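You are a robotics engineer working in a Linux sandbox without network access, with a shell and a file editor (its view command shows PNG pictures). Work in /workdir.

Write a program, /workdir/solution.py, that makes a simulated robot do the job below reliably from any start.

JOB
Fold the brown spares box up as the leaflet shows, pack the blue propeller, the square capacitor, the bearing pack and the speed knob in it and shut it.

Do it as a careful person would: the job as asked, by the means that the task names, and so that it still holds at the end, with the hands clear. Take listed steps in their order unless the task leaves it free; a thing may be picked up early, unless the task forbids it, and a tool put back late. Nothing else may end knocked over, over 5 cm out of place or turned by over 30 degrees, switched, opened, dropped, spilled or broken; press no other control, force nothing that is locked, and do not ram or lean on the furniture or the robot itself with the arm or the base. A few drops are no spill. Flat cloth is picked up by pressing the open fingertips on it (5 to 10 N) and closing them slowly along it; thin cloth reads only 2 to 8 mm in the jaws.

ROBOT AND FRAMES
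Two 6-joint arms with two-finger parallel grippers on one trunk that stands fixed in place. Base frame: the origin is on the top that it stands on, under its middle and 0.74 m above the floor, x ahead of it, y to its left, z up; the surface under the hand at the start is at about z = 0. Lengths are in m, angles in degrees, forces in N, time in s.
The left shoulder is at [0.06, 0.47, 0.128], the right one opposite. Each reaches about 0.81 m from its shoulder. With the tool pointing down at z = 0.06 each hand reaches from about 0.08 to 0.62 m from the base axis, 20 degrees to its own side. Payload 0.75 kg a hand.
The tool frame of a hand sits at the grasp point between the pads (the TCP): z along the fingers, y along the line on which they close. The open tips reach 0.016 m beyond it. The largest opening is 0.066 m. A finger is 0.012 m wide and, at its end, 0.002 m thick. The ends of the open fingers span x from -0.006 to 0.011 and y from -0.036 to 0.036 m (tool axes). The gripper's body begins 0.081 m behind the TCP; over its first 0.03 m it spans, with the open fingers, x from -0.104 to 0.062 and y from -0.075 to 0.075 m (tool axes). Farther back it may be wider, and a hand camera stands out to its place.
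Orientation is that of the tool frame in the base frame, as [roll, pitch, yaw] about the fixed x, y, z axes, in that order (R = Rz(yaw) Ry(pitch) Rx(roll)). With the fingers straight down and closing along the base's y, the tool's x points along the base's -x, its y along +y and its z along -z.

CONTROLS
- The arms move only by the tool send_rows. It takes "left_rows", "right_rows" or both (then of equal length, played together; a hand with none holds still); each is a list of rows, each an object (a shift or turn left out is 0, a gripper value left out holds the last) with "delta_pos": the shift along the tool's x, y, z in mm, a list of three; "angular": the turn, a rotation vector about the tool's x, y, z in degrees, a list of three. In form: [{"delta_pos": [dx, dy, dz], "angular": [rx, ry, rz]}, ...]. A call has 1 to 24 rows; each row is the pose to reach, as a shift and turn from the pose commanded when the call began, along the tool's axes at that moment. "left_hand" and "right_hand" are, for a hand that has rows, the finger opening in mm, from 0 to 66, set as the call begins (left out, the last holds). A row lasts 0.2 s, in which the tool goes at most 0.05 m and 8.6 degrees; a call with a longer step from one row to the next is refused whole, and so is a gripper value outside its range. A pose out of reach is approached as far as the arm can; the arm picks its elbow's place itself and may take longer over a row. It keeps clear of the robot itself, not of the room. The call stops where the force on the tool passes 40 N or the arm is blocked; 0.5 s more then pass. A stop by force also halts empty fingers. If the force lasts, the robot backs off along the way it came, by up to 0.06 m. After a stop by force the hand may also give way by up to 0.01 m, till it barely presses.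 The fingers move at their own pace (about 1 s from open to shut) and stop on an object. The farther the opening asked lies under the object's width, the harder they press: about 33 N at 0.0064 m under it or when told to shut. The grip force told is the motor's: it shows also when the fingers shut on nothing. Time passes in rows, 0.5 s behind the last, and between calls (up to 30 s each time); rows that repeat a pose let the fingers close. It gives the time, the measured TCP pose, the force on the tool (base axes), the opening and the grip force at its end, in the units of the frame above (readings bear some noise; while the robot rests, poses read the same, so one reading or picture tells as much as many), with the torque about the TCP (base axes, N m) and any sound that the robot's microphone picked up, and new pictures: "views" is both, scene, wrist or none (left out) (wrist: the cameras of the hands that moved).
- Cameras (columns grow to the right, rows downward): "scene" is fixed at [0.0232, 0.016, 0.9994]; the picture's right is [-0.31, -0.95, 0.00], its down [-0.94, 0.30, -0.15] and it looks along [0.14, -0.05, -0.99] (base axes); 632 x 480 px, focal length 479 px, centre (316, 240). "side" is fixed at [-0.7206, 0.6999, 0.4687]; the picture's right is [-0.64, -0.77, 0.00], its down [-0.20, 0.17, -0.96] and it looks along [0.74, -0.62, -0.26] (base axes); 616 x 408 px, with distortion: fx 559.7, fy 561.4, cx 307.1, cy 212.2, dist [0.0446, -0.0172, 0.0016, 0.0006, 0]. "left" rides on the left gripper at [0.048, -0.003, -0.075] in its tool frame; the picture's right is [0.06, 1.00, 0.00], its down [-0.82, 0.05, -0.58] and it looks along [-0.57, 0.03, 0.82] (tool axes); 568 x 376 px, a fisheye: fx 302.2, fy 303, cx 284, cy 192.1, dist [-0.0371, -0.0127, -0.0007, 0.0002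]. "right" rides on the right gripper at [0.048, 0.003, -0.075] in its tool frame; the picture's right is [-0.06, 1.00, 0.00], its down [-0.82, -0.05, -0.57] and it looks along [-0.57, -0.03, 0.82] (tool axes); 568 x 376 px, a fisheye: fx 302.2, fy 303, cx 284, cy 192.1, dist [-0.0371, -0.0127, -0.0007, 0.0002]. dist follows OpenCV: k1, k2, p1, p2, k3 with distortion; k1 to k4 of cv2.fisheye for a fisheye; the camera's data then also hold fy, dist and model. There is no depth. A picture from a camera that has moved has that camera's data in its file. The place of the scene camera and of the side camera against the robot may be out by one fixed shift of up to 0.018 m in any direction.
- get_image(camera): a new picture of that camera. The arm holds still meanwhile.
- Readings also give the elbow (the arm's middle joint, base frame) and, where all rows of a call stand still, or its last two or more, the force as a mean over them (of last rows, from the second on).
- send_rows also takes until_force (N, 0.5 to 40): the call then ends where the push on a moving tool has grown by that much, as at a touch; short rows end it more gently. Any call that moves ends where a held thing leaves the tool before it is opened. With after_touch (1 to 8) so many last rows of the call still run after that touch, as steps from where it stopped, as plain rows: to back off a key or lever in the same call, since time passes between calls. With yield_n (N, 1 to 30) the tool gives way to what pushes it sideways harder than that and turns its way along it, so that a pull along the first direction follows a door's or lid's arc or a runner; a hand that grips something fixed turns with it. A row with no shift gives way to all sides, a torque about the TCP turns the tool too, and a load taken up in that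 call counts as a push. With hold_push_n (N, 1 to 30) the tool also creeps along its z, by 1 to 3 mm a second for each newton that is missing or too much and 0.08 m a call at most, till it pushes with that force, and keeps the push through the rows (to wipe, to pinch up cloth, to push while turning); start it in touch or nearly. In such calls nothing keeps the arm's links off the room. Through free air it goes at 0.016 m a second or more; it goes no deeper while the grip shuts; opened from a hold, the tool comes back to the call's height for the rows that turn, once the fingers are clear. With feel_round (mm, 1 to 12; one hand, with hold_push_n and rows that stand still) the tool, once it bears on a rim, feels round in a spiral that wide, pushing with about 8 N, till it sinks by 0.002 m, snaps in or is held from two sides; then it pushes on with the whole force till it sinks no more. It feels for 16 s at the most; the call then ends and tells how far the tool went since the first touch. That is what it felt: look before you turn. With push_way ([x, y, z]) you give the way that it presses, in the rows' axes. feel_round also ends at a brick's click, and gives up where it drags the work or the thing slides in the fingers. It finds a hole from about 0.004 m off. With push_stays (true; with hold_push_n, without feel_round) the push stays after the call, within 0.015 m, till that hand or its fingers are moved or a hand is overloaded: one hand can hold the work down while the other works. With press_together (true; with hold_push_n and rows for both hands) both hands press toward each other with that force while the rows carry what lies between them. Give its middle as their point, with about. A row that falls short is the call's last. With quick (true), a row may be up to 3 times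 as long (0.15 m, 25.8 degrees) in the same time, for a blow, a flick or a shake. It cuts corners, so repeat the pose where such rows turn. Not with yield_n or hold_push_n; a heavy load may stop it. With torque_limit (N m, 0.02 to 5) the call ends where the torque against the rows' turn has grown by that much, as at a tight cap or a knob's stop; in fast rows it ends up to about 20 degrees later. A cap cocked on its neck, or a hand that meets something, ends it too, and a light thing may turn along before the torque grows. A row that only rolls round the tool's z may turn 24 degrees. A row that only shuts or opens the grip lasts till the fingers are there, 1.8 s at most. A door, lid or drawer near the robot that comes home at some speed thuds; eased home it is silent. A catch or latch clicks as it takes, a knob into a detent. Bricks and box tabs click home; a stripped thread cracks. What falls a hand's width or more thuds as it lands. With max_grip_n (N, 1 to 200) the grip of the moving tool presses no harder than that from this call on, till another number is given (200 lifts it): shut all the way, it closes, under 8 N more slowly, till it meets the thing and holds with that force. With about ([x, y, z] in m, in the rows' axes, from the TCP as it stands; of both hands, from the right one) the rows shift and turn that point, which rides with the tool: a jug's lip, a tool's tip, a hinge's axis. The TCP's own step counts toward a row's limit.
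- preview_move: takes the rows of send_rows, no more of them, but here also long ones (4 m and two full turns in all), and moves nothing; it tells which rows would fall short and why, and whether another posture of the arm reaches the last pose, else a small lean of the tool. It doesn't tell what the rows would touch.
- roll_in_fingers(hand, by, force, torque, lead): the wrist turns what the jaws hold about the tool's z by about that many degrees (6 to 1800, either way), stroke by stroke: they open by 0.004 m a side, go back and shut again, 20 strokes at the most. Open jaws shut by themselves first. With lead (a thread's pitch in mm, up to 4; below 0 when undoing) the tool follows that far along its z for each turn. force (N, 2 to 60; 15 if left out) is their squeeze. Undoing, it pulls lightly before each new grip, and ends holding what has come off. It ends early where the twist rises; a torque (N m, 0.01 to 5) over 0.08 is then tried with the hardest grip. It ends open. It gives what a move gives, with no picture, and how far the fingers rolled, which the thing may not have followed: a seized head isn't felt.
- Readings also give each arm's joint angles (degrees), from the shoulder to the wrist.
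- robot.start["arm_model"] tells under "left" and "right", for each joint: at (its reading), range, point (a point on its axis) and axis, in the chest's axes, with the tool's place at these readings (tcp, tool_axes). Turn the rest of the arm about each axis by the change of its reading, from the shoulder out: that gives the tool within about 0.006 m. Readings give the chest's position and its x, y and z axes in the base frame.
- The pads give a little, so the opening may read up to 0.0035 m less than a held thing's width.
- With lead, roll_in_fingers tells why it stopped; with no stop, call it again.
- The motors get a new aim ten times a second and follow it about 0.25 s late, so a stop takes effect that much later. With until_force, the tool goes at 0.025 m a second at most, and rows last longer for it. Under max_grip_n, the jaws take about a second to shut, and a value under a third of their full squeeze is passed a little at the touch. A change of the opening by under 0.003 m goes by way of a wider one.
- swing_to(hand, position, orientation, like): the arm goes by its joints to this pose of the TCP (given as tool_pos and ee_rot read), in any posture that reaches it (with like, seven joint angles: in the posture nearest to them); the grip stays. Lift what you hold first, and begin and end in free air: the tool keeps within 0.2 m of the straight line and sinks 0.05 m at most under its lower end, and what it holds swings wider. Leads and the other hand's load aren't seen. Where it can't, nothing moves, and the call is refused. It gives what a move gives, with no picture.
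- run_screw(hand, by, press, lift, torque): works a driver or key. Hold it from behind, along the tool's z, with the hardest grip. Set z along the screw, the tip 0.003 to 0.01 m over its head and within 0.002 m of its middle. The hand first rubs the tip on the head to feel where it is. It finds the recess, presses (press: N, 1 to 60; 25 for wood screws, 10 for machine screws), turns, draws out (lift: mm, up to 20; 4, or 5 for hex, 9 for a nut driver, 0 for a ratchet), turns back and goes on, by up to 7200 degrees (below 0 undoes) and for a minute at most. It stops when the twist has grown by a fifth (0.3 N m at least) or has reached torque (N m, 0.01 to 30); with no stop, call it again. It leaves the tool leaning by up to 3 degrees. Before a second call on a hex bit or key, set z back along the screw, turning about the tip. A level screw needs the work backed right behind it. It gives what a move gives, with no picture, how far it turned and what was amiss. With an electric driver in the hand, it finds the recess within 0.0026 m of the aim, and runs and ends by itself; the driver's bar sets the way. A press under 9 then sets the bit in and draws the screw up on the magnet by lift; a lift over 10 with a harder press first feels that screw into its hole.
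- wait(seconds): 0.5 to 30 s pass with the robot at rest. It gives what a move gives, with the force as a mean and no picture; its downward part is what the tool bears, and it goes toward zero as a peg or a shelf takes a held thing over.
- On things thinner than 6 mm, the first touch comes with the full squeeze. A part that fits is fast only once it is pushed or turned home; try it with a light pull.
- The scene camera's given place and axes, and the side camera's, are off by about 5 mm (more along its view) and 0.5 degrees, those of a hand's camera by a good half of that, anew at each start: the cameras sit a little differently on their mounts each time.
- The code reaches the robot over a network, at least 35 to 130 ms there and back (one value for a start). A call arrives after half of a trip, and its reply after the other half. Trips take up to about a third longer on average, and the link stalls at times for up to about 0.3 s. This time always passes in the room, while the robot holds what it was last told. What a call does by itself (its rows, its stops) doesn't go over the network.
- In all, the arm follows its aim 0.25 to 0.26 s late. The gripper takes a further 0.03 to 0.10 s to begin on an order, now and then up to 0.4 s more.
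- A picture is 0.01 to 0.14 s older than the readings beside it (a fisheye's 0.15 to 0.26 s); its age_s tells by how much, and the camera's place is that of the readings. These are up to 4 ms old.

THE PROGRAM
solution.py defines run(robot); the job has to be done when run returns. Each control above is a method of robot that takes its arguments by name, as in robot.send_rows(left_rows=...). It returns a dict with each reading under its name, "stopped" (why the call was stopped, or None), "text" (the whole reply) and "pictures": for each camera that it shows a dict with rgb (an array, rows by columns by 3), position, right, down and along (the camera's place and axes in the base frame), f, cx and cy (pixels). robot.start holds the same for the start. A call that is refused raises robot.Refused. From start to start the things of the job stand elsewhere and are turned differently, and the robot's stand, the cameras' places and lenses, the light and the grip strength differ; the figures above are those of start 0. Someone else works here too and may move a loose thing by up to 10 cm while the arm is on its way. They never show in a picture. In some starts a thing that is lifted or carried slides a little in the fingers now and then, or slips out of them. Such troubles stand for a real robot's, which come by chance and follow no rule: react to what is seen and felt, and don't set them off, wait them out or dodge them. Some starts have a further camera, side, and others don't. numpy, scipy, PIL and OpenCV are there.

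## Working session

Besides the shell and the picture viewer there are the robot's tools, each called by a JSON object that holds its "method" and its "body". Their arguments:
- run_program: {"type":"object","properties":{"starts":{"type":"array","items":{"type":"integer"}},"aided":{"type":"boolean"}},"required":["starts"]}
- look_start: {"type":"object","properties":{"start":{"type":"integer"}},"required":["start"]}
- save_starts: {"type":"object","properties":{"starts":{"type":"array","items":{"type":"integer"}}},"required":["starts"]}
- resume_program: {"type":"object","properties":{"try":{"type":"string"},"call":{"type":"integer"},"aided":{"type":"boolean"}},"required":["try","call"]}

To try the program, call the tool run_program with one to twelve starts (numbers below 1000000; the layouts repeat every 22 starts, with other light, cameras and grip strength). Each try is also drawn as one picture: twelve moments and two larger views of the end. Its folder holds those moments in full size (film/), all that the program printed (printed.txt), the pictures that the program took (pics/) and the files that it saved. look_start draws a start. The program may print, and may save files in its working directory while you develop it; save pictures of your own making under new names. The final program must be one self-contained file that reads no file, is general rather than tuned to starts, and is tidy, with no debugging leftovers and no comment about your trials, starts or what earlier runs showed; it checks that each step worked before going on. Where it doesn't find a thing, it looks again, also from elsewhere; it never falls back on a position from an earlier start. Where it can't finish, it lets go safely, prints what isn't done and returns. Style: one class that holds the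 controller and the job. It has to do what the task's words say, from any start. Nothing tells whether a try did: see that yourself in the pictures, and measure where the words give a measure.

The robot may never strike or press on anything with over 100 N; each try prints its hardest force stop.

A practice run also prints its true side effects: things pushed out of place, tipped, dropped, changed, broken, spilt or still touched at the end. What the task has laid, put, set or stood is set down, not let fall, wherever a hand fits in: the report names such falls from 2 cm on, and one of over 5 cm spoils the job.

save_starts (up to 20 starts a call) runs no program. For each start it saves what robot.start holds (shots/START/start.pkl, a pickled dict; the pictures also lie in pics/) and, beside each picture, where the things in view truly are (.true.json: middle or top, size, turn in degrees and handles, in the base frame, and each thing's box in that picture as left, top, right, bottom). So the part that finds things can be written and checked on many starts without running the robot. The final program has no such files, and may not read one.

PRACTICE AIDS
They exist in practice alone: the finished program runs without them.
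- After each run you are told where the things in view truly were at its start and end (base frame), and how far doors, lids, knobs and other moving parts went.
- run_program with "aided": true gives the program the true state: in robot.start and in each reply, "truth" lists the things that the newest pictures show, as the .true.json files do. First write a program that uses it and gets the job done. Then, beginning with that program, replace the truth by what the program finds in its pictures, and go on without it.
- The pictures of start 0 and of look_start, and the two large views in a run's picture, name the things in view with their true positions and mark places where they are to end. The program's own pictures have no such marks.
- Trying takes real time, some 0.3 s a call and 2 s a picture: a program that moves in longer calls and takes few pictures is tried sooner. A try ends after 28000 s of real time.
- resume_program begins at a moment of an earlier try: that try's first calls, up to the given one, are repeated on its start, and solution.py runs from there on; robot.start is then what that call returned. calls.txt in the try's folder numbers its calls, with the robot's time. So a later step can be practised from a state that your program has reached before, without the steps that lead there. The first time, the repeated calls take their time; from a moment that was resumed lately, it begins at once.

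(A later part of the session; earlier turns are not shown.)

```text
truly, at the end (base frame, m): brown spares box middle [0.186, 0.034, 0.002], turned 179.0 degrees; blue propeller middle [0.152, 0.026, 0.013], turned -127.0 degrees; brown spares box inside top [0.186, 0.032, 0.003], turned 179.0 degrees; square capacitor middle [0.241, 0.055, 0.012], turned -1.0 degrees; bearing pack middle [0.237, 0.006, 0.012], turned -2.0 degrees; marker pen middle [0.53, 0.4, 0.009], turned -78.0 degrees; brown spares box wall top middle [0.188, 0.11, 0.05], turned to 90.9 degrees (shut 90.0, open 0.0); leaflet middle [0.461, -0.124, 0.133], turned -97.0 degrees; brown spares box left front ear middle [0.245, 0.109, 0.026], turned to 89.6 degrees (shut 90.0, open 0.0); brown spares box front wall middle [0.188, 0.113, 0.026], turned to 89.4 degrees (shut 90.0, open 0.0); brown spares box inner wall middle [0.187, 0.106, 0.026], turned to 88.2 degrees (shut 90.0, open 0.0); brown spares box lid flap middle [0.187, 0.102, 0.023], turned to 85.1 degrees (shut 90.0, open 0.0); brown spares box right front ear middle [0.13, 0.111, 0.026], turned to 89.6 degrees (shut 90.0, open 0.0); desk calendar middle [0.61, 0.26, 0.065], turned -98.0 degrees; brown spares box left back ear middle [0.244, -0.042, 0.026], turned to 91.9 degrees (shut 90.0, open 0.0); brown spares box back wall middle [0.185, -0.046, 0.026], turned to 87.9 degrees (shut 90.0, open 0.0)
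truly, parts that move: brown spares box left front ear turns from 90 (shut) to 0 (open) degrees: -0 at the start, -5.3 to 158.7 on the way, 89.6 at the end; brown spares box left side turns from 90 (shut) to 0 (open) degrees: 0 at the start, 0 to 137.1 on the way, 89.7 at the end; brown spares box wall top turns from 90 (shut) to 0 (open) degrees: -0 at the start, -0.3 to 98.5 on the way, 90.9 at the end; brown spares box inner wall turns from 90 (shut) to 0 (open) degrees: 0 at the start, 0 to 110.3 on the way, 88.2 at the end; brown spares box front wall turns from 90 (shut) to 0 (open) degrees: -0 at the start, -0.1 to 90.8 on the way, 89.4 at the end; brown spares box left back ear turns from 90 (shut) to 0 (open) degrees: 0 at the start, -5.3 to 156.5 on the way, 91.9 at the end; brown spares box right front ear turns from 90 (shut) to 0 (open) degrees: -0 at the start, -11.3 to 158.7 on the way, 89.6 at the end; brown spares box back wall turns from 90 (shut) to 0 (open) degrees: -0 at the start, -0.4 to 90.7 on the way, 87.9 at the end
Trying again, because the blue propeller is not between the fingers.
Trying again, because the ear is not between the fingers.
Trying again, because the ear is not between the fingers.
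Trying again, because the ear has slipped out.
Trying again, because stopped in row 3 (right hand): the force on the tool passed its limit at 40 N (the readings are from after the stop); the commanded pose is now the measured one.
Trying again, because the ear has slipped out.

start 196: the program ran to its end; ended at 1574 s after 1046 calls; force stops 0; side effects: none; picture: runs/124_start196/film.png
truly, at the start (base frame, m): brown spares box middle [0.185, -0.105, 0.002], turned -177.0 degrees; blue propeller middle [0.222, 0.179, 0.01], turned -109.0 degrees; brown spares box inside top [0.185, -0.107, 0.003], turned -177.0 degrees; square capacitor middle [0.106, 0.199, 0.009], turned -108.0 degrees; bearing pack middle [0.047, 0.314, 0.009], turned 74.0 degrees; speed knob middle [0.389, 0.176, 0.009], turned 27.0 degrees; brown spares box left front ear middle [0.291, 0.005, 0.002], turned to -0.0 degrees (shut 90.0, open 0.0); brown spares box left side middle [0.296, -0.1, 0.002], turned to 0.0 degrees (shut 90.0, open 0.0); brown spares box front wall middle [0.181, -0.002, 0.002], turned to -0.0 degrees (shut 90.0, open 0.0); brown spares box wall top middle [0.179, 0.026, 0.002], turned to -0.0 degrees (shut 90.0, open 0.0); brown spares box inner wall middle [0.178, 0.052, 0.002], turned to 0.0 degrees (shut 90.0, open 0.0); leaflet middle [0.489, -0.1, 0.133], turned -79.0 degrees; brown spares box left back ear middle [0.3, -0.203, 0.002], turned to 0.0 degrees (shut 90.0, open 0.0); brown spares box right front ear middle [0.07, -0.005, 0.002], turned to -0.0 degrees (shut 90.0, open 0.0); brown spares box back wall middle [0.19, -0.208, 0.002], turned to -0.0 degrees (shut 90.0, open 0.0); brown spares box right side middle [0.075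, -0.11, 0.002], turned to 0.0 degrees (shut 90.0, open 0.0)
truly, at the end (base frame, m): brown spares box middle [0.182, 0.03, 0.002], turned 179.0 degrees; blue propeller middle [0.153, 0.025, 0.013], turned -4.0 degrees; brown spares box inside top [0.182, 0.028, 0.003], turned 179.0 degrees; square capacitor middle [0.237, 0.051, 0.012], turned -3.0 degrees; bearing pack middle [0.232, 0.002, 0.012], turned 178.0 degrees; speed knob middle [0.186, 0.071, 0.012], turned 25.0 degrees; marker pen middle [0.53, 0.35, 0.009], turned -78.0 degrees; brown spares box wall top middle [0.184, 0.106, 0.05], turned to 90.2 degrees (shut 90.0, open 0.0); brown spares box left front ear middle [0.241, 0.105, 0.026], turned to 89.6 degrees (shut 90.0, open 0.0); brown spares box front wall middle [0.184, 0.109, 0.026], turned to 89.4 degrees (shut 90.0, open 0.0); brown spares box inner wall middle [0.184, 0.102, 0.026], turned to 89.0 degrees (shut 90.0, open 0.0); brown spares box lid flap middle [0.184, 0.098, 0.023], turned to 85.2 degrees (shut 90.0, open 0.0); brown spares box right front ear middle [0.127, 0.108, 0.026], turned to 89.6 degrees (shut 90.0, open 0.0); leaflet middle [0.489, -0.1, 0.133], turned -79.0 degrees; brown spares box left back ear middle [0.24, -0.046, 0.026], turned to 93.2 degrees (shut 90.0, open 0.0); brown spares box back wall middle [0.18, -0.05, 0.026], turned to 88.0 degrees (shut 90.0, open 0.0)
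truly, parts that move: brown spares box left front ear turns from 90 (shut) to 0 (open) degrees: -0 at the start, -10.1 to 157.9 on the way, 89.6 at the end; brown spares box left side turns from 90 (shut) to 0 (open) degrees: 0 at the start, 0 to 139.4 on the way, 89.8 at the end; brown spares box front wall turns from 90 (shut) to 0 (open) degrees: -0 at the start, -0.1 to 90.7 on the way, 89.4 at the end; brown spares box wall top turns from 90 (shut) to 0 (open) degrees: -0 at the start, -0.2 to 98.7 on the way, 90.2 at the end; brown spares box inner wall turns from 90 (shut) to 0 (open) degrees: 0 at the start, 0 to 110.3 on the way, 89 at the end; brown spares box left back ear turns from 90 (shut) to 0 (open) degrees: 0 at the start, -10.1 to 157.7 on the way, 93.2 at the end; brown spares box right front ear turns from 90 (shut) to 0 (open) degrees: -0 at the start, -14.3 to 158.7 on the way, 89.6 at the end; brown spares box back wall turns from 90 (shut) to 0 (open) degrees: -0 at the start, -0.5 to 90.7 on the way, 88 at the end

start 197: the program ran to its end; ended at 1514 s after 996 calls; force stops 0; side effects: none; picture: runs/124_start197/film.png
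truly, at the start (base frame, m): brown spares box middle [0.194, -0.021, 0.002], turned -19.0 degrees; blue propeller middle [0.012, -0.221, 0.01], turned 125.0 degrees; brown spares box inside top [0.194, -0.019, 0.003], turned -19.0 degrees; square capacitor middle [0.244, -0.341, 0.009], turned -175.0 degrees; bearing pack middle [0.167, -0.274, 0.009], turned -5.0 degrees; speed knob middle [0.104, -0.336, 0.009], turned -83.0 degrees; brown spares box right side middle [0.298, -0.057, 0.002], turned to 0.0 degrees (shut 90.0, open 0.0); brown spares box right back ear middle [0.331, 0.041, 0.002], turned to 0.0 degrees (shut 90.0, open 0.0); brown spares box back wall middle [0.227, 0.077, 0.002], turned to -0.0 degrees (shut 90.0, open 0.0); brown spares box right front ear middle [0.264, -0.156, 0.002], turned to -0.0 degrees (shut 90.0, open 0.0); brown spares box front wall middle [0.16, -0.119, 0.002], turned to -0.0 degrees (shut 90.0, open 0.0); brown spares box right lid wing middle [0.354, 0.14, 0.002], turned to 0.0 degrees (shut 90.0, open 0.0); brown spares box wall top middle [0.152, -0.145, 0.002], turned to -0.0 degrees (shut 90.0, open 0.0); brown spares box lid middle [0.258, 0.17, 0.002], turned to 0.0 degrees (shut 90.0, open 0.0); brown spares box left side middle [0.089, 0.015, 0.002], turned to 0.0 degrees (shut 90.0, open 0.0); brown spares box left back ear middle [0.122, 0.112, 0.002], turned to 0.0 degrees (shut 90.0, open 0.0)
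truly, at the end (base frame, m): brown spares box middle [0.179, -0.03, 0.002], turned 2.0 degrees; blue propeller middle [0.15, -0.022, 0.013], turned 125.0 degrees; brown spares box inside top [0.179, -0.028, 0.003], turned 2.0 degrees; square capacitor middle [0.236, -0.05, 0.012], turned 4.0 degrees; bearing pack middle [0.234, -0.001, 0.012], turned -178.0 degrees; speed knob middle [0.183, -0.074, 0.012], turned -81.0 degrees; brown spares box wall top middle [0.181, -0.106, 0.05], turned to 91.0 degrees (shut 90.0, open 0.0); brown spares box right front ear middle [0.239, -0.104, 0.026], turned to 89.6 degrees (shut 90.0, open 0.0); brown spares box front wall middle [0.182, -0.109, 0.026], turned to 89.4 degrees (shut 90.0, open 0.0); brown spares box inner wall middle [0.181, -0.102, 0.026], turned to 88.2 degrees (shut 90.0, open 0.0); brown spares box lid flap middle [0.181, -0.098, 0.023], turned to 84.9 degrees (shut 90.0, open 0.0); brown spares box left front ear middle [0.124, -0.107, 0.026], turned to 89.6 degrees (shut 90.0, open 0.0); brown spares box right back ear middle [0.236, 0.047, 0.026], turned to 91.1 degrees (shut 90.0, open 0.0); brown spares box back wall middle [0.177, 0.05, 0.026], turned to 87.7 degrees (shut 90.0, open 0.0)
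truly, parts that move: brown spares box right side turns from 90 (shut) to 0 (open) degrees: 0 at the start, 0 to 139 on the way, 89.7 at the end; brown spares box right back ear turns from 90 (shut) to 0 (open) degrees: 0 at the start, -9.2 to 155.4 on the way, 91.1 at the end; brown spares box back wall turns from 90 (shut) to 0 (open) degrees: -0 at the start, -0.7 to 90.6 on the way, 87.7 at the end; brown spares box right front ear turns from 90 (shut) to 0 (open) degrees: -0 at the start, -9.2 to 159.2 on the way, 89.6 at the end; brown spares box front wall turns from 90 (shut) to 0 (open) degrees: -0 at the start, -0.1 to 90.6 on the way, 89.4 at the end; brown spares box right lid wing turns from 90 (shut) to 0 (open) degrees: 0 at the start, -0.1 to 154.1 on the way, 91.4 at the end; brown spares box wall top turns from 90 (shut) to 0 (open) degrees: -0 at the start, -0.3 to 98.3 on the way, 91 at the end; brown spares box lid turns from 90 (shut) to 0 (open) degrees: 0 at the start, -1.2 to 94.8 on the way, 94.8 at the end
Trying again, because the ear has slipped out.

start 198: the program ran to its end; ended at 1506 s after 942 calls; force stops 0; side effects: none; picture: runs/124_start198/film.png
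truly, at the start (base frame, m): brown spares box middle [0.204, -0.107, 0.002], turned 149.0 degrees; blue propeller middle [0.322, 0.23, 0.01], turned -120.0 degrees; brown spares box inside top [0.203, -0.108, 0.003], turned 149.0 degrees; square capacitor middle [0.122, 0.152, 0.009], turned -96.0 degrees; bearing pack middle [0.186, 0.192, 0.009], turned 98.0 degrees; speed knob middle [0.267, 0.121, 0.009], turned -122.0 degrees; brown spares box left front ear middle [0.352, -0.073, 0.002], turned to -0.0 degrees (shut 90.0, open 0.0); leaflet middle [0.497, -0.153, 0.133], turned -86.0 degrees; brown spares box wall top middle [0.271, 0.005, 0.002], turned to -0.0 degrees (shut 90.0, open 0.0); brown spares box inner wall middle [0.285, 0.028, 0.002], turned to 0.0 degrees (shut 90.0, open 0.0); brown spares box front wall middle [0.257, -0.018, 0.002], turned to -0.0 degrees (shut 90.0, open 0.0); brown spares box left side middle [0.299, -0.164, 0.002], turned to 0.0 degrees (shut 90.0, open 0.0); brown spares box right front ear middle [0.163, 0.04, 0.002], turned to -0.0 degrees (shut 90.0, open 0.0); brown spares box left back ear middle [0.246, -0.252, 0.002], turned to 0.0 degrees (shut 90.0, open 0.0); brown spares box right side middle [0.109, -0.05, 0.002], turned to 0.0 degrees (shut 90.0, open 0.0); brown spares box back wall middle [0.151, -0.195, 0.002], turned to -0.0 degrees (shut 90.0, open 0.0)
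truly, at the end (base frame, m): brown spares box middle [0.186, 0.03, 0.002], turned 178.0 degrees; blue propeller middle [0.156, 0.024, 0.013], turned 5.0 degrees; brown spares box inside top [0.186, 0.029, 0.003], turned 178.0 degrees; square capacitor middle [0.241, 0.052, 0.012], turned -2.0 degrees; bearing pack middle [0.237, 0.002, 0.012], turned 176.0 degrees; speed knob middle [0.188, 0.076, 0.012], turned -124.0 degrees; marker pen middle [0.53, 0.4, 0.009], turned -78.0 degrees; leaflet middle [0.497, -0.153, 0.133], turned -86.0 degrees; brown spares box wall top middle [0.189, 0.106, 0.05], turned to 90.7 degrees (shut 90.0, open 0.0); brown spares box left front ear middle [0.246, 0.104, 0.026], turned to 89.6 degrees (shut 90.0, open 0.0); brown spares box front wall middle [0.189, 0.11, 0.026], turned to 89.4 degrees (shut 90.0, open 0.0); brown spares box inner wall middle [0.188, 0.103, 0.026], turned to 88.5 degrees (shut 90.0, open 0.0); brown spares box lid flap middle [0.188, 0.098, 0.024], turned to 85.0 degrees (shut 90.0, open 0.0); brown spares box right front ear middle [0.131, 0.109, 0.026], turned to 89.6 degrees (shut 90.0, open 0.0); desk calendar middle [0.61, 0.26, 0.065], turned -98.0 degrees; brown spares box left back ear middle [0.242, -0.047, 0.026], turned to 91.5 degrees (shut 90.0, open 0.0)
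truly, parts that move: brown spares box left front ear turns from 90 (shut) to 0 (open) degrees: -0 at the start, -11.9 to 158.7 on the way, 89.6 at the end; brown spares box wall top turns from 90 (shut) to 0 (open) degrees: -0 at the start, -0.2 to 98.9 on the way, 90.7 at the end; brown spares box inner wall turns from 90 (shut) to 0 (open) degrees: 0 at the start, 0 to 110.6 on the way, 88.5 at the end; brown spares box front wall turns from 90 (shut) to 0 (open) degrees: -0 at the start, -0.1 to 90.8 on the way, 89.4 at the end; brown spares box left side turns from 90 (shut) to 0 (open) degrees: 0 at the start, 0 to 140.2 on the way, 89.7 at the end; brown spares box right front ear turns from 90 (shut) to 0 (open) degrees: -0 at the start, -13.5 to 159.7 on the way, 89.6 at the end; brown spares box left back ear turns from 90 (shut) to 0 (open) degrees: 0 at the start, -11.9 to 157.6 on the way, 91.5 at the end; brown spares box right side turns from 90 (shut) to 0 (open) degrees: 0 at the start, 0 to 141 on the way, 89.7 at the end

start 199: the program ran to its end; ended at 1453 s after 961 calls; force stops 0; side effects: none; picture: runs/124_start199/film.png
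truly, at the start (base frame, m): brown spares box middle [0.144, -0.188, 0.002], turned 152.0 degrees; blue propeller middle [0.243, 0.142, 0.01], turned -120.0 degrees; brown spares box inside top [0.143, -0.189, 0.003], turned 152.0 degrees; square capacitor middle [0.121, 0.18, 0.009], turned 133.0 degrees; bearing pack middle [0.348, 0.28, 0.009], turned -13.0 degrees; speed knob middle [0.238, 0.242, 0.009], turned 93.0 degrees; leaflet middle [0.502, -0.131, 0.133], turned -76.0 degrees; brown spares box left front ear middle [0.291, -0.146, 0.002], turned to -0.0 degrees (shut 90.0, open 0.0); brown spares box inner wall middle [0.218, -0.048, 0.002], turned to 0.0 degrees (shut 90.0, open 0.0); marker pen middle [0.53, 0.35, 0.009], turned -78.0 degrees; brown spares box wall top middle [0.205, -0.072, 0.002], turned to -0.0 degrees (shut 90.0, open 0.0); brown spares box front wall middle [0.192, -0.096, 0.002], turned to -0.0 degrees (shut 90.0, open 0.0); desk calendar middle [0.61, 0.21, 0.065], turned -98.0 degrees; brown spares box left side middle [0.242, -0.239, 0.002], turned to 0.0 degrees (shut 90.0, open 0.0); brown spares box right front ear middle [0.095, -0.043, 0.002], turned to -0.0 degrees (shut 90.0, open 0.0); brown spares box right side middle [0.046, -0.136, 0.002], turned to 0.0 degrees (shut 90.0, open 0.0)
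truly, at the end (base frame, m): brown spares box middle [0.187, 0.031, 0.002], turned 178.0 degrees; blue propeller middle [0.159, 0.028, 0.013], turned -4.0 degrees; brown spares box inside top [0.187, 0.029, 0.003], turned 178.0 degrees; square capacitor middle [0.243, 0.054, 0.012], turned 178.0 degrees; bearing pack middle [0.235, 0.004, 0.012], turned 177.0 degrees; speed knob middle [0.191, 0.077, 0.012], turned 92.0 degrees; marker pen middle [0.53, 0.35, 0.009], turned -78.0 degrees; brown spares box wall top middle [0.19, 0.107, 0.05], turned to 91.0 degrees (shut 90.0, open 0.0); brown spares box left front ear middle [0.247, 0.105, 0.026], turned to 89.6 degrees (shut 90.0, open 0.0); brown spares box front wall middle [0.19, 0.11, 0.026], turned to 89.4 degrees (shut 90.0, open 0.0); brown spares box inner wall middle [0.19, 0.103, 0.026], turned to 88.1 degrees (shut 90.0, open 0.0); leaflet middle [0.502, -0.131, 0.133], turned -76.0 degrees; brown spares box lid flap middle [0.189, 0.099, 0.023], turned to 84.7 degrees (shut 90.0, open 0.0); brown spares box right front ear middle [0.132, 0.109, 0.026], turned to 89.6 degrees (shut 90.0, open 0.0); desk calendar middle [0.61, 0.21, 0.065], turned -98.0 degrees; brown spares box left back ear middle [0.244, -0.047, 0.026], turned to 89.4 degrees (shut 90.0, open 0.0)
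truly, parts that move: brown spares box left front ear turns from 90 (shut) to 0 (open) degrees: -0 at the start, -11.1 to 158.2 on the way, 89.6 at the end; brown spares box inner wall turns from 90 (shut) to 0 (open) degrees: 0 at the start, 0 to 109 on the way, 88.1 at the end; brown spares box wall top turns from 90 (shut) to 0 (open) degrees: -0 at the start, -0.2 to 98.5 on the way, 91 at the end; brown spares box front wall turns from 90 (shut) to 0 (open) degrees: -0 at the start, -0.1 to 90.5 on the way, 89.4 at the end; brown spares box left side turns from 90 (shut) to 0 (open) degrees: 0 at the start, 0 to 139.9 on the way, 89.7 at the end; brown spares box right front ear turns from 90 (shut) to 0 (open) degrees: -0 at the start, -12.5 to 158.7 on the way, 89.6 at the end; brown spares box right side turns from 90 (shut) to 0 (open) degrees: 0 at the start, 0 to 140.5 on the way, 89.7 at the end; brown spares box left back ear turns from 90 (shut) to 0 (open) degrees: 0 at the start, -11.1 to 158.4 on the way, 89.4 at the end

start 200: the program ran to its end; ended at 1432 s after 939 calls; force stops 0; side effects: none; picture: runs/124_start200/film.png
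truly, at the start (base frame, m): brown spares box middle [0.233, -0.007, 0.002], turned -15.0 degrees; blue propeller middle [0.119, -0.202, 0.011], turned 91.0 degrees; brown spares box inside top [0.233, -0.006, 0.003], turned -15.0 degrees; square capacitor middle [0.235, -0.353, 0.009], turned -11.0 degrees; bearing pack middle [0.166, -0.294, 0.009], turned 126.0 degrees; speed knob middle [0.279, -0.294, 0.009], turned 113.0 degrees; brown spares box right side middle [0.34, -0.035, 0.002], turned to 0.0 degrees (shut 90.0, open 0.0); brown spares box back wall middle [0.259, 0.093, 0.002], turned to -0.0 degrees (shut 90.0, open 0.0); brown spares box right back ear middle [0.365, 0.064, 0.002], turned to 0.0 degrees (shut 90.0, open 0.0); brown spares box front wall middle [0.206, -0.107, 0.002], turned to -0.0 degrees (shut 90.0, open 0.0); brown spares box right front ear middle [0.313, -0.137, 0.002], turned to -0.0 degrees (shut 90.0, open 0.0); brown spares box wall top middle [0.2, -0.134, 0.002], turned to -0.0 degrees (shut 90.0, open 0.0); brown spares box left side middle [0.125, 0.021, 0.002], turned to 0.0 degrees (shut 90.0, open 0.0); brown spares box inner wall middle [0.193, -0.16, 0.002], turned to -0.0 degrees (shut 90.0, open 0.0); brown spares box left back ear middle [0.152, 0.12, 0.002], turned to 0.0 degrees (shut 90.0, open 0.0); brown spares box left front ear middle [0.099, -0.081, 0.002], turned to -0.0 degrees (shut 90.0, open 0.0)
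truly, at the end (base frame, m): brown spares box middle [0.183, -0.034, 0.002], turned 3.0 degrees; blue propeller middle [0.154, -0.034, 0.013], turned -3.0 degrees; brown spares box inside top [0.183, -0.032, 0.003], turned 3.0 degrees; square capacitor middle [0.236, -0.054, 0.012], turned -178.0 degrees; bearing pack middle [0.231, -0.005, 0.012], turned 2.0 degrees; speed knob middle [0.187, -0.08, 0.012], turned 114.0 degrees; brown spares box wall top middle [0.187, -0.11, 0.05], turned to 90.7 degrees (shut 90.0, open 0.0); brown spares box right front ear middle [0.244, -0.107, 0.026], turned to 89.6 degrees (shut 90.0, open 0.0); brown spares box front wall middle [0.187, -0.113, 0.026], turned to 89.4 degrees (shut 90.0, open 0.0); brown spares box inner wall middle [0.187, -0.106, 0.026], turned to 88.4 degrees (shut 90.0, open 0.0); brown spares box lid flap middle [0.187, -0.101, 0.023], turned to 85.1 degrees (shut 90.0, open 0.0); brown spares box left front ear middle [0.13, -0.112, 0.026], turned to 89.6 degrees (shut 90.0, open 0.0); brown spares box right back ear middle [0.239, 0.044, 0.026], turned to 92.7 degrees (shut 90.0, open 0.0); brown spares box back wall middle [0.179, 0.046, 0.026], turned to 87.9 degrees (shut 90.0, open 0.0)
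truly, parts that move: brown spares box right side turns from 90 (shut) to 0 (open) degrees: 0 at the start, 0 to 139.2 on the way, 89.8 at the end; brown spares box back wall turns from 90 (shut) to 0 (open) degrees: -0 at the start, -0.6 to 90.6 on the way, 87.9 at the end; brown spares box right back ear turns from 90 (shut) to 0 (open) degrees: 0 at the start, -9.7 to 157.2 on the way, 92.7 at the end; brown spares box front wall turns from 90 (shut) to 0 (open) degrees: -0 at the start, -0.1 to 90.7 on the way, 89.4 at the end; brown spares box right front ear turns from 90 (shut) to 0 (open) degrees: -0 at the start, -9.8 to 159.3 on the way, 89.6 at the end; brown spares box wall top turns from 90 (shut) to 0 (open) degrees: -0 at the start, -0.3 to 98.9 on the way, 90.7 at the end; brown spares box left side turns from 90 (shut) to 0 (open) degrees: 0 at the start, 0 to 139.7 on the way, 89.8 at the end; brown spares box inner wall turns from 90 (shut) to 0 (open) degrees: -0 at the start, -0 to 109 on the way, 88.4 at the end
Trying again, because the ear has slipped out.

start 201: the program ran to its end; ended at 1619 s after 1031 calls; force stops 0; side effects: none; picture: runs/124_start201/film.png
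truly, at the start (base frame, m): brown spares box middle [0.156, 0.167, 0.002], turned 20.0 degrees; blue propeller middle [0.192, -0.207, 0.01], turned 17.0 degrees; brown spares box inside top [0.155, 0.168, 0.003], turned 20.0 degrees; square capacitor middle [0.078, -0.034, 0.009], turned -108.0 degrees; bearing pack middle [0.017, -0.24, 0.009], turned -179.0 degrees; speed knob middle [0.15, -0.309, 0.009], turned -156.0 degrees; brown spares box right front ear middle [0.295, 0.105, 0.002], turned to -0.0 degrees (shut 90.0, open 0.0); brown spares box inner wall middle [0.209, 0.018, 0.002], turned to 0.0 degrees (shut 90.0, open 0.0); brown spares box wall top middle [0.2, 0.044, 0.002], turned to -0.0 degrees (shut 90.0, open 0.0); brown spares box right side middle [0.26, 0.204, 0.002], turned to 0.0 degrees (shut 90.0, open 0.0); brown spares box front wall middle [0.191, 0.069, 0.002], turned to -0.0 degrees (shut 90.0, open 0.0); brown spares box right back ear middle [0.225, 0.301, 0.002], turned to 0.0 degrees (shut 90.0, open 0.0); brown spares box left front ear middle [0.087, 0.03, 0.002], turned to -0.0 degrees (shut 90.0, open 0.0); brown spares box back wall middle [0.121, 0.264, 0.002], turned to -0.0 degrees (shut 90.0, open 0.0); brown spares box left side middle [0.052, 0.129, 0.002], turned to 0.0 degrees (shut 90.0, open 0.0); brown spares box right lid wing middle [0.181, 0.393, 0.002], turned to 0.0 degrees (shut 90.0, open 0.0)
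truly, at the end (base frame, m): brown spares box middle [0.187, -0.035, 0.002], turned 1.0 degrees; blue propeller middle [0.157, -0.034, 0.013], turned -6.0 degrees; brown spares box inside top [0.187, -0.033, 0.003], turned 1.0 degrees; square capacitor middle [0.24, -0.059, 0.012], turned -179.0 degrees; bearing pack middle [0.239, -0.01, 0.012], turned -180.0 degrees; speed knob middle [0.188, -0.082, 0.012], turned -154.0 degrees; brown spares box wall top middle [0.189, -0.111, 0.05], turned to 90.6 degrees (shut 90.0, open 0.0); brown spares box right front ear middle [0.246, -0.11, 0.026], turned to 89.6 degrees (shut 90.0, open 0.0); brown spares box front wall middle [0.189, -0.114, 0.026], turned to 89.4 degrees (shut 90.0, open 0.0); brown spares box inner wall middle [0.189, -0.107, 0.026], turned to 88.5 degrees (shut 90.0, open 0.0); brown spares box lid flap middle [0.189, -0.103, 0.023], turned to 85.0 degrees (shut 90.0, open 0.0); brown spares box left front ear middle [0.131, -0.112, 0.026], turned to 89.6 degrees (shut 90.0, open 0.0); brown spares box right back ear middle [0.245, 0.041, 0.026], turned to 91.7 degrees (shut 90.0, open 0.0); brown spares box back wall middle [0.185, 0.045, 0.026], turned to 87.8 degrees (shut 90.0, open 0.0)
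truly, parts that move: brown spares box right front ear turns from 90 (shut) to 0 (open) degrees: -0 at the start, -11.5 to 159.3 on the way, 89.6 at the end; brown spares box inner wall turns from 90 (shut) to 0 (open) degrees: 0 at the start, 0 to 107.2 on the way, 88.5 at the end; brown spares box wall top turns from 90 (shut) to 0 (open) degrees: -0 at the start, -0.2 to 98.6 on the way, 90.6 at the end; brown spares box right side turns from 90 (shut) to 0 (open) degrees: 0 at the start, 0 to 140.1 on the way, 89.8 at the end; brown spares box front wall turns from 90 (shut) to 0 (open) degrees: -0 at the start, -0.1 to 90.5 on the way, 89.4 at the end; brown spares box right back ear turns from 90 (shut) to 0 (open) degrees: 0 at the start, -11.5 to 158.1 on the way, 91.7 at the end; brown spares box left front ear turns from 90 (shut) to 0 (open) degrees: -0 at the start, -11.3 to 159.3 on the way, 89.6 at the end; brown spares box back wall turns from 90 (shut) to 0 (open) degrees: -0 at the start, -0.6 to 90.7 on the way, 87.8 at the end
Trying again, because the ear has slipped out.
```

```bash
cd /workdir && cmp solution.py dev/main.py && cmp solution.py dev/main_v9.py && echo same && tools/fin 124; ls runs | tail -20; wc -l solution.py
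```

```text
same
120_start183
120_start184
120_start185
120_start188
120_start189
121_start176
122_start176
123_start176
124_start190
124_start191
124_start192
124_start193
124_start194
124_start195
124_start196
124_start197
124_start198
124_start199
124_start200
124_start201
1496 solution.py
```

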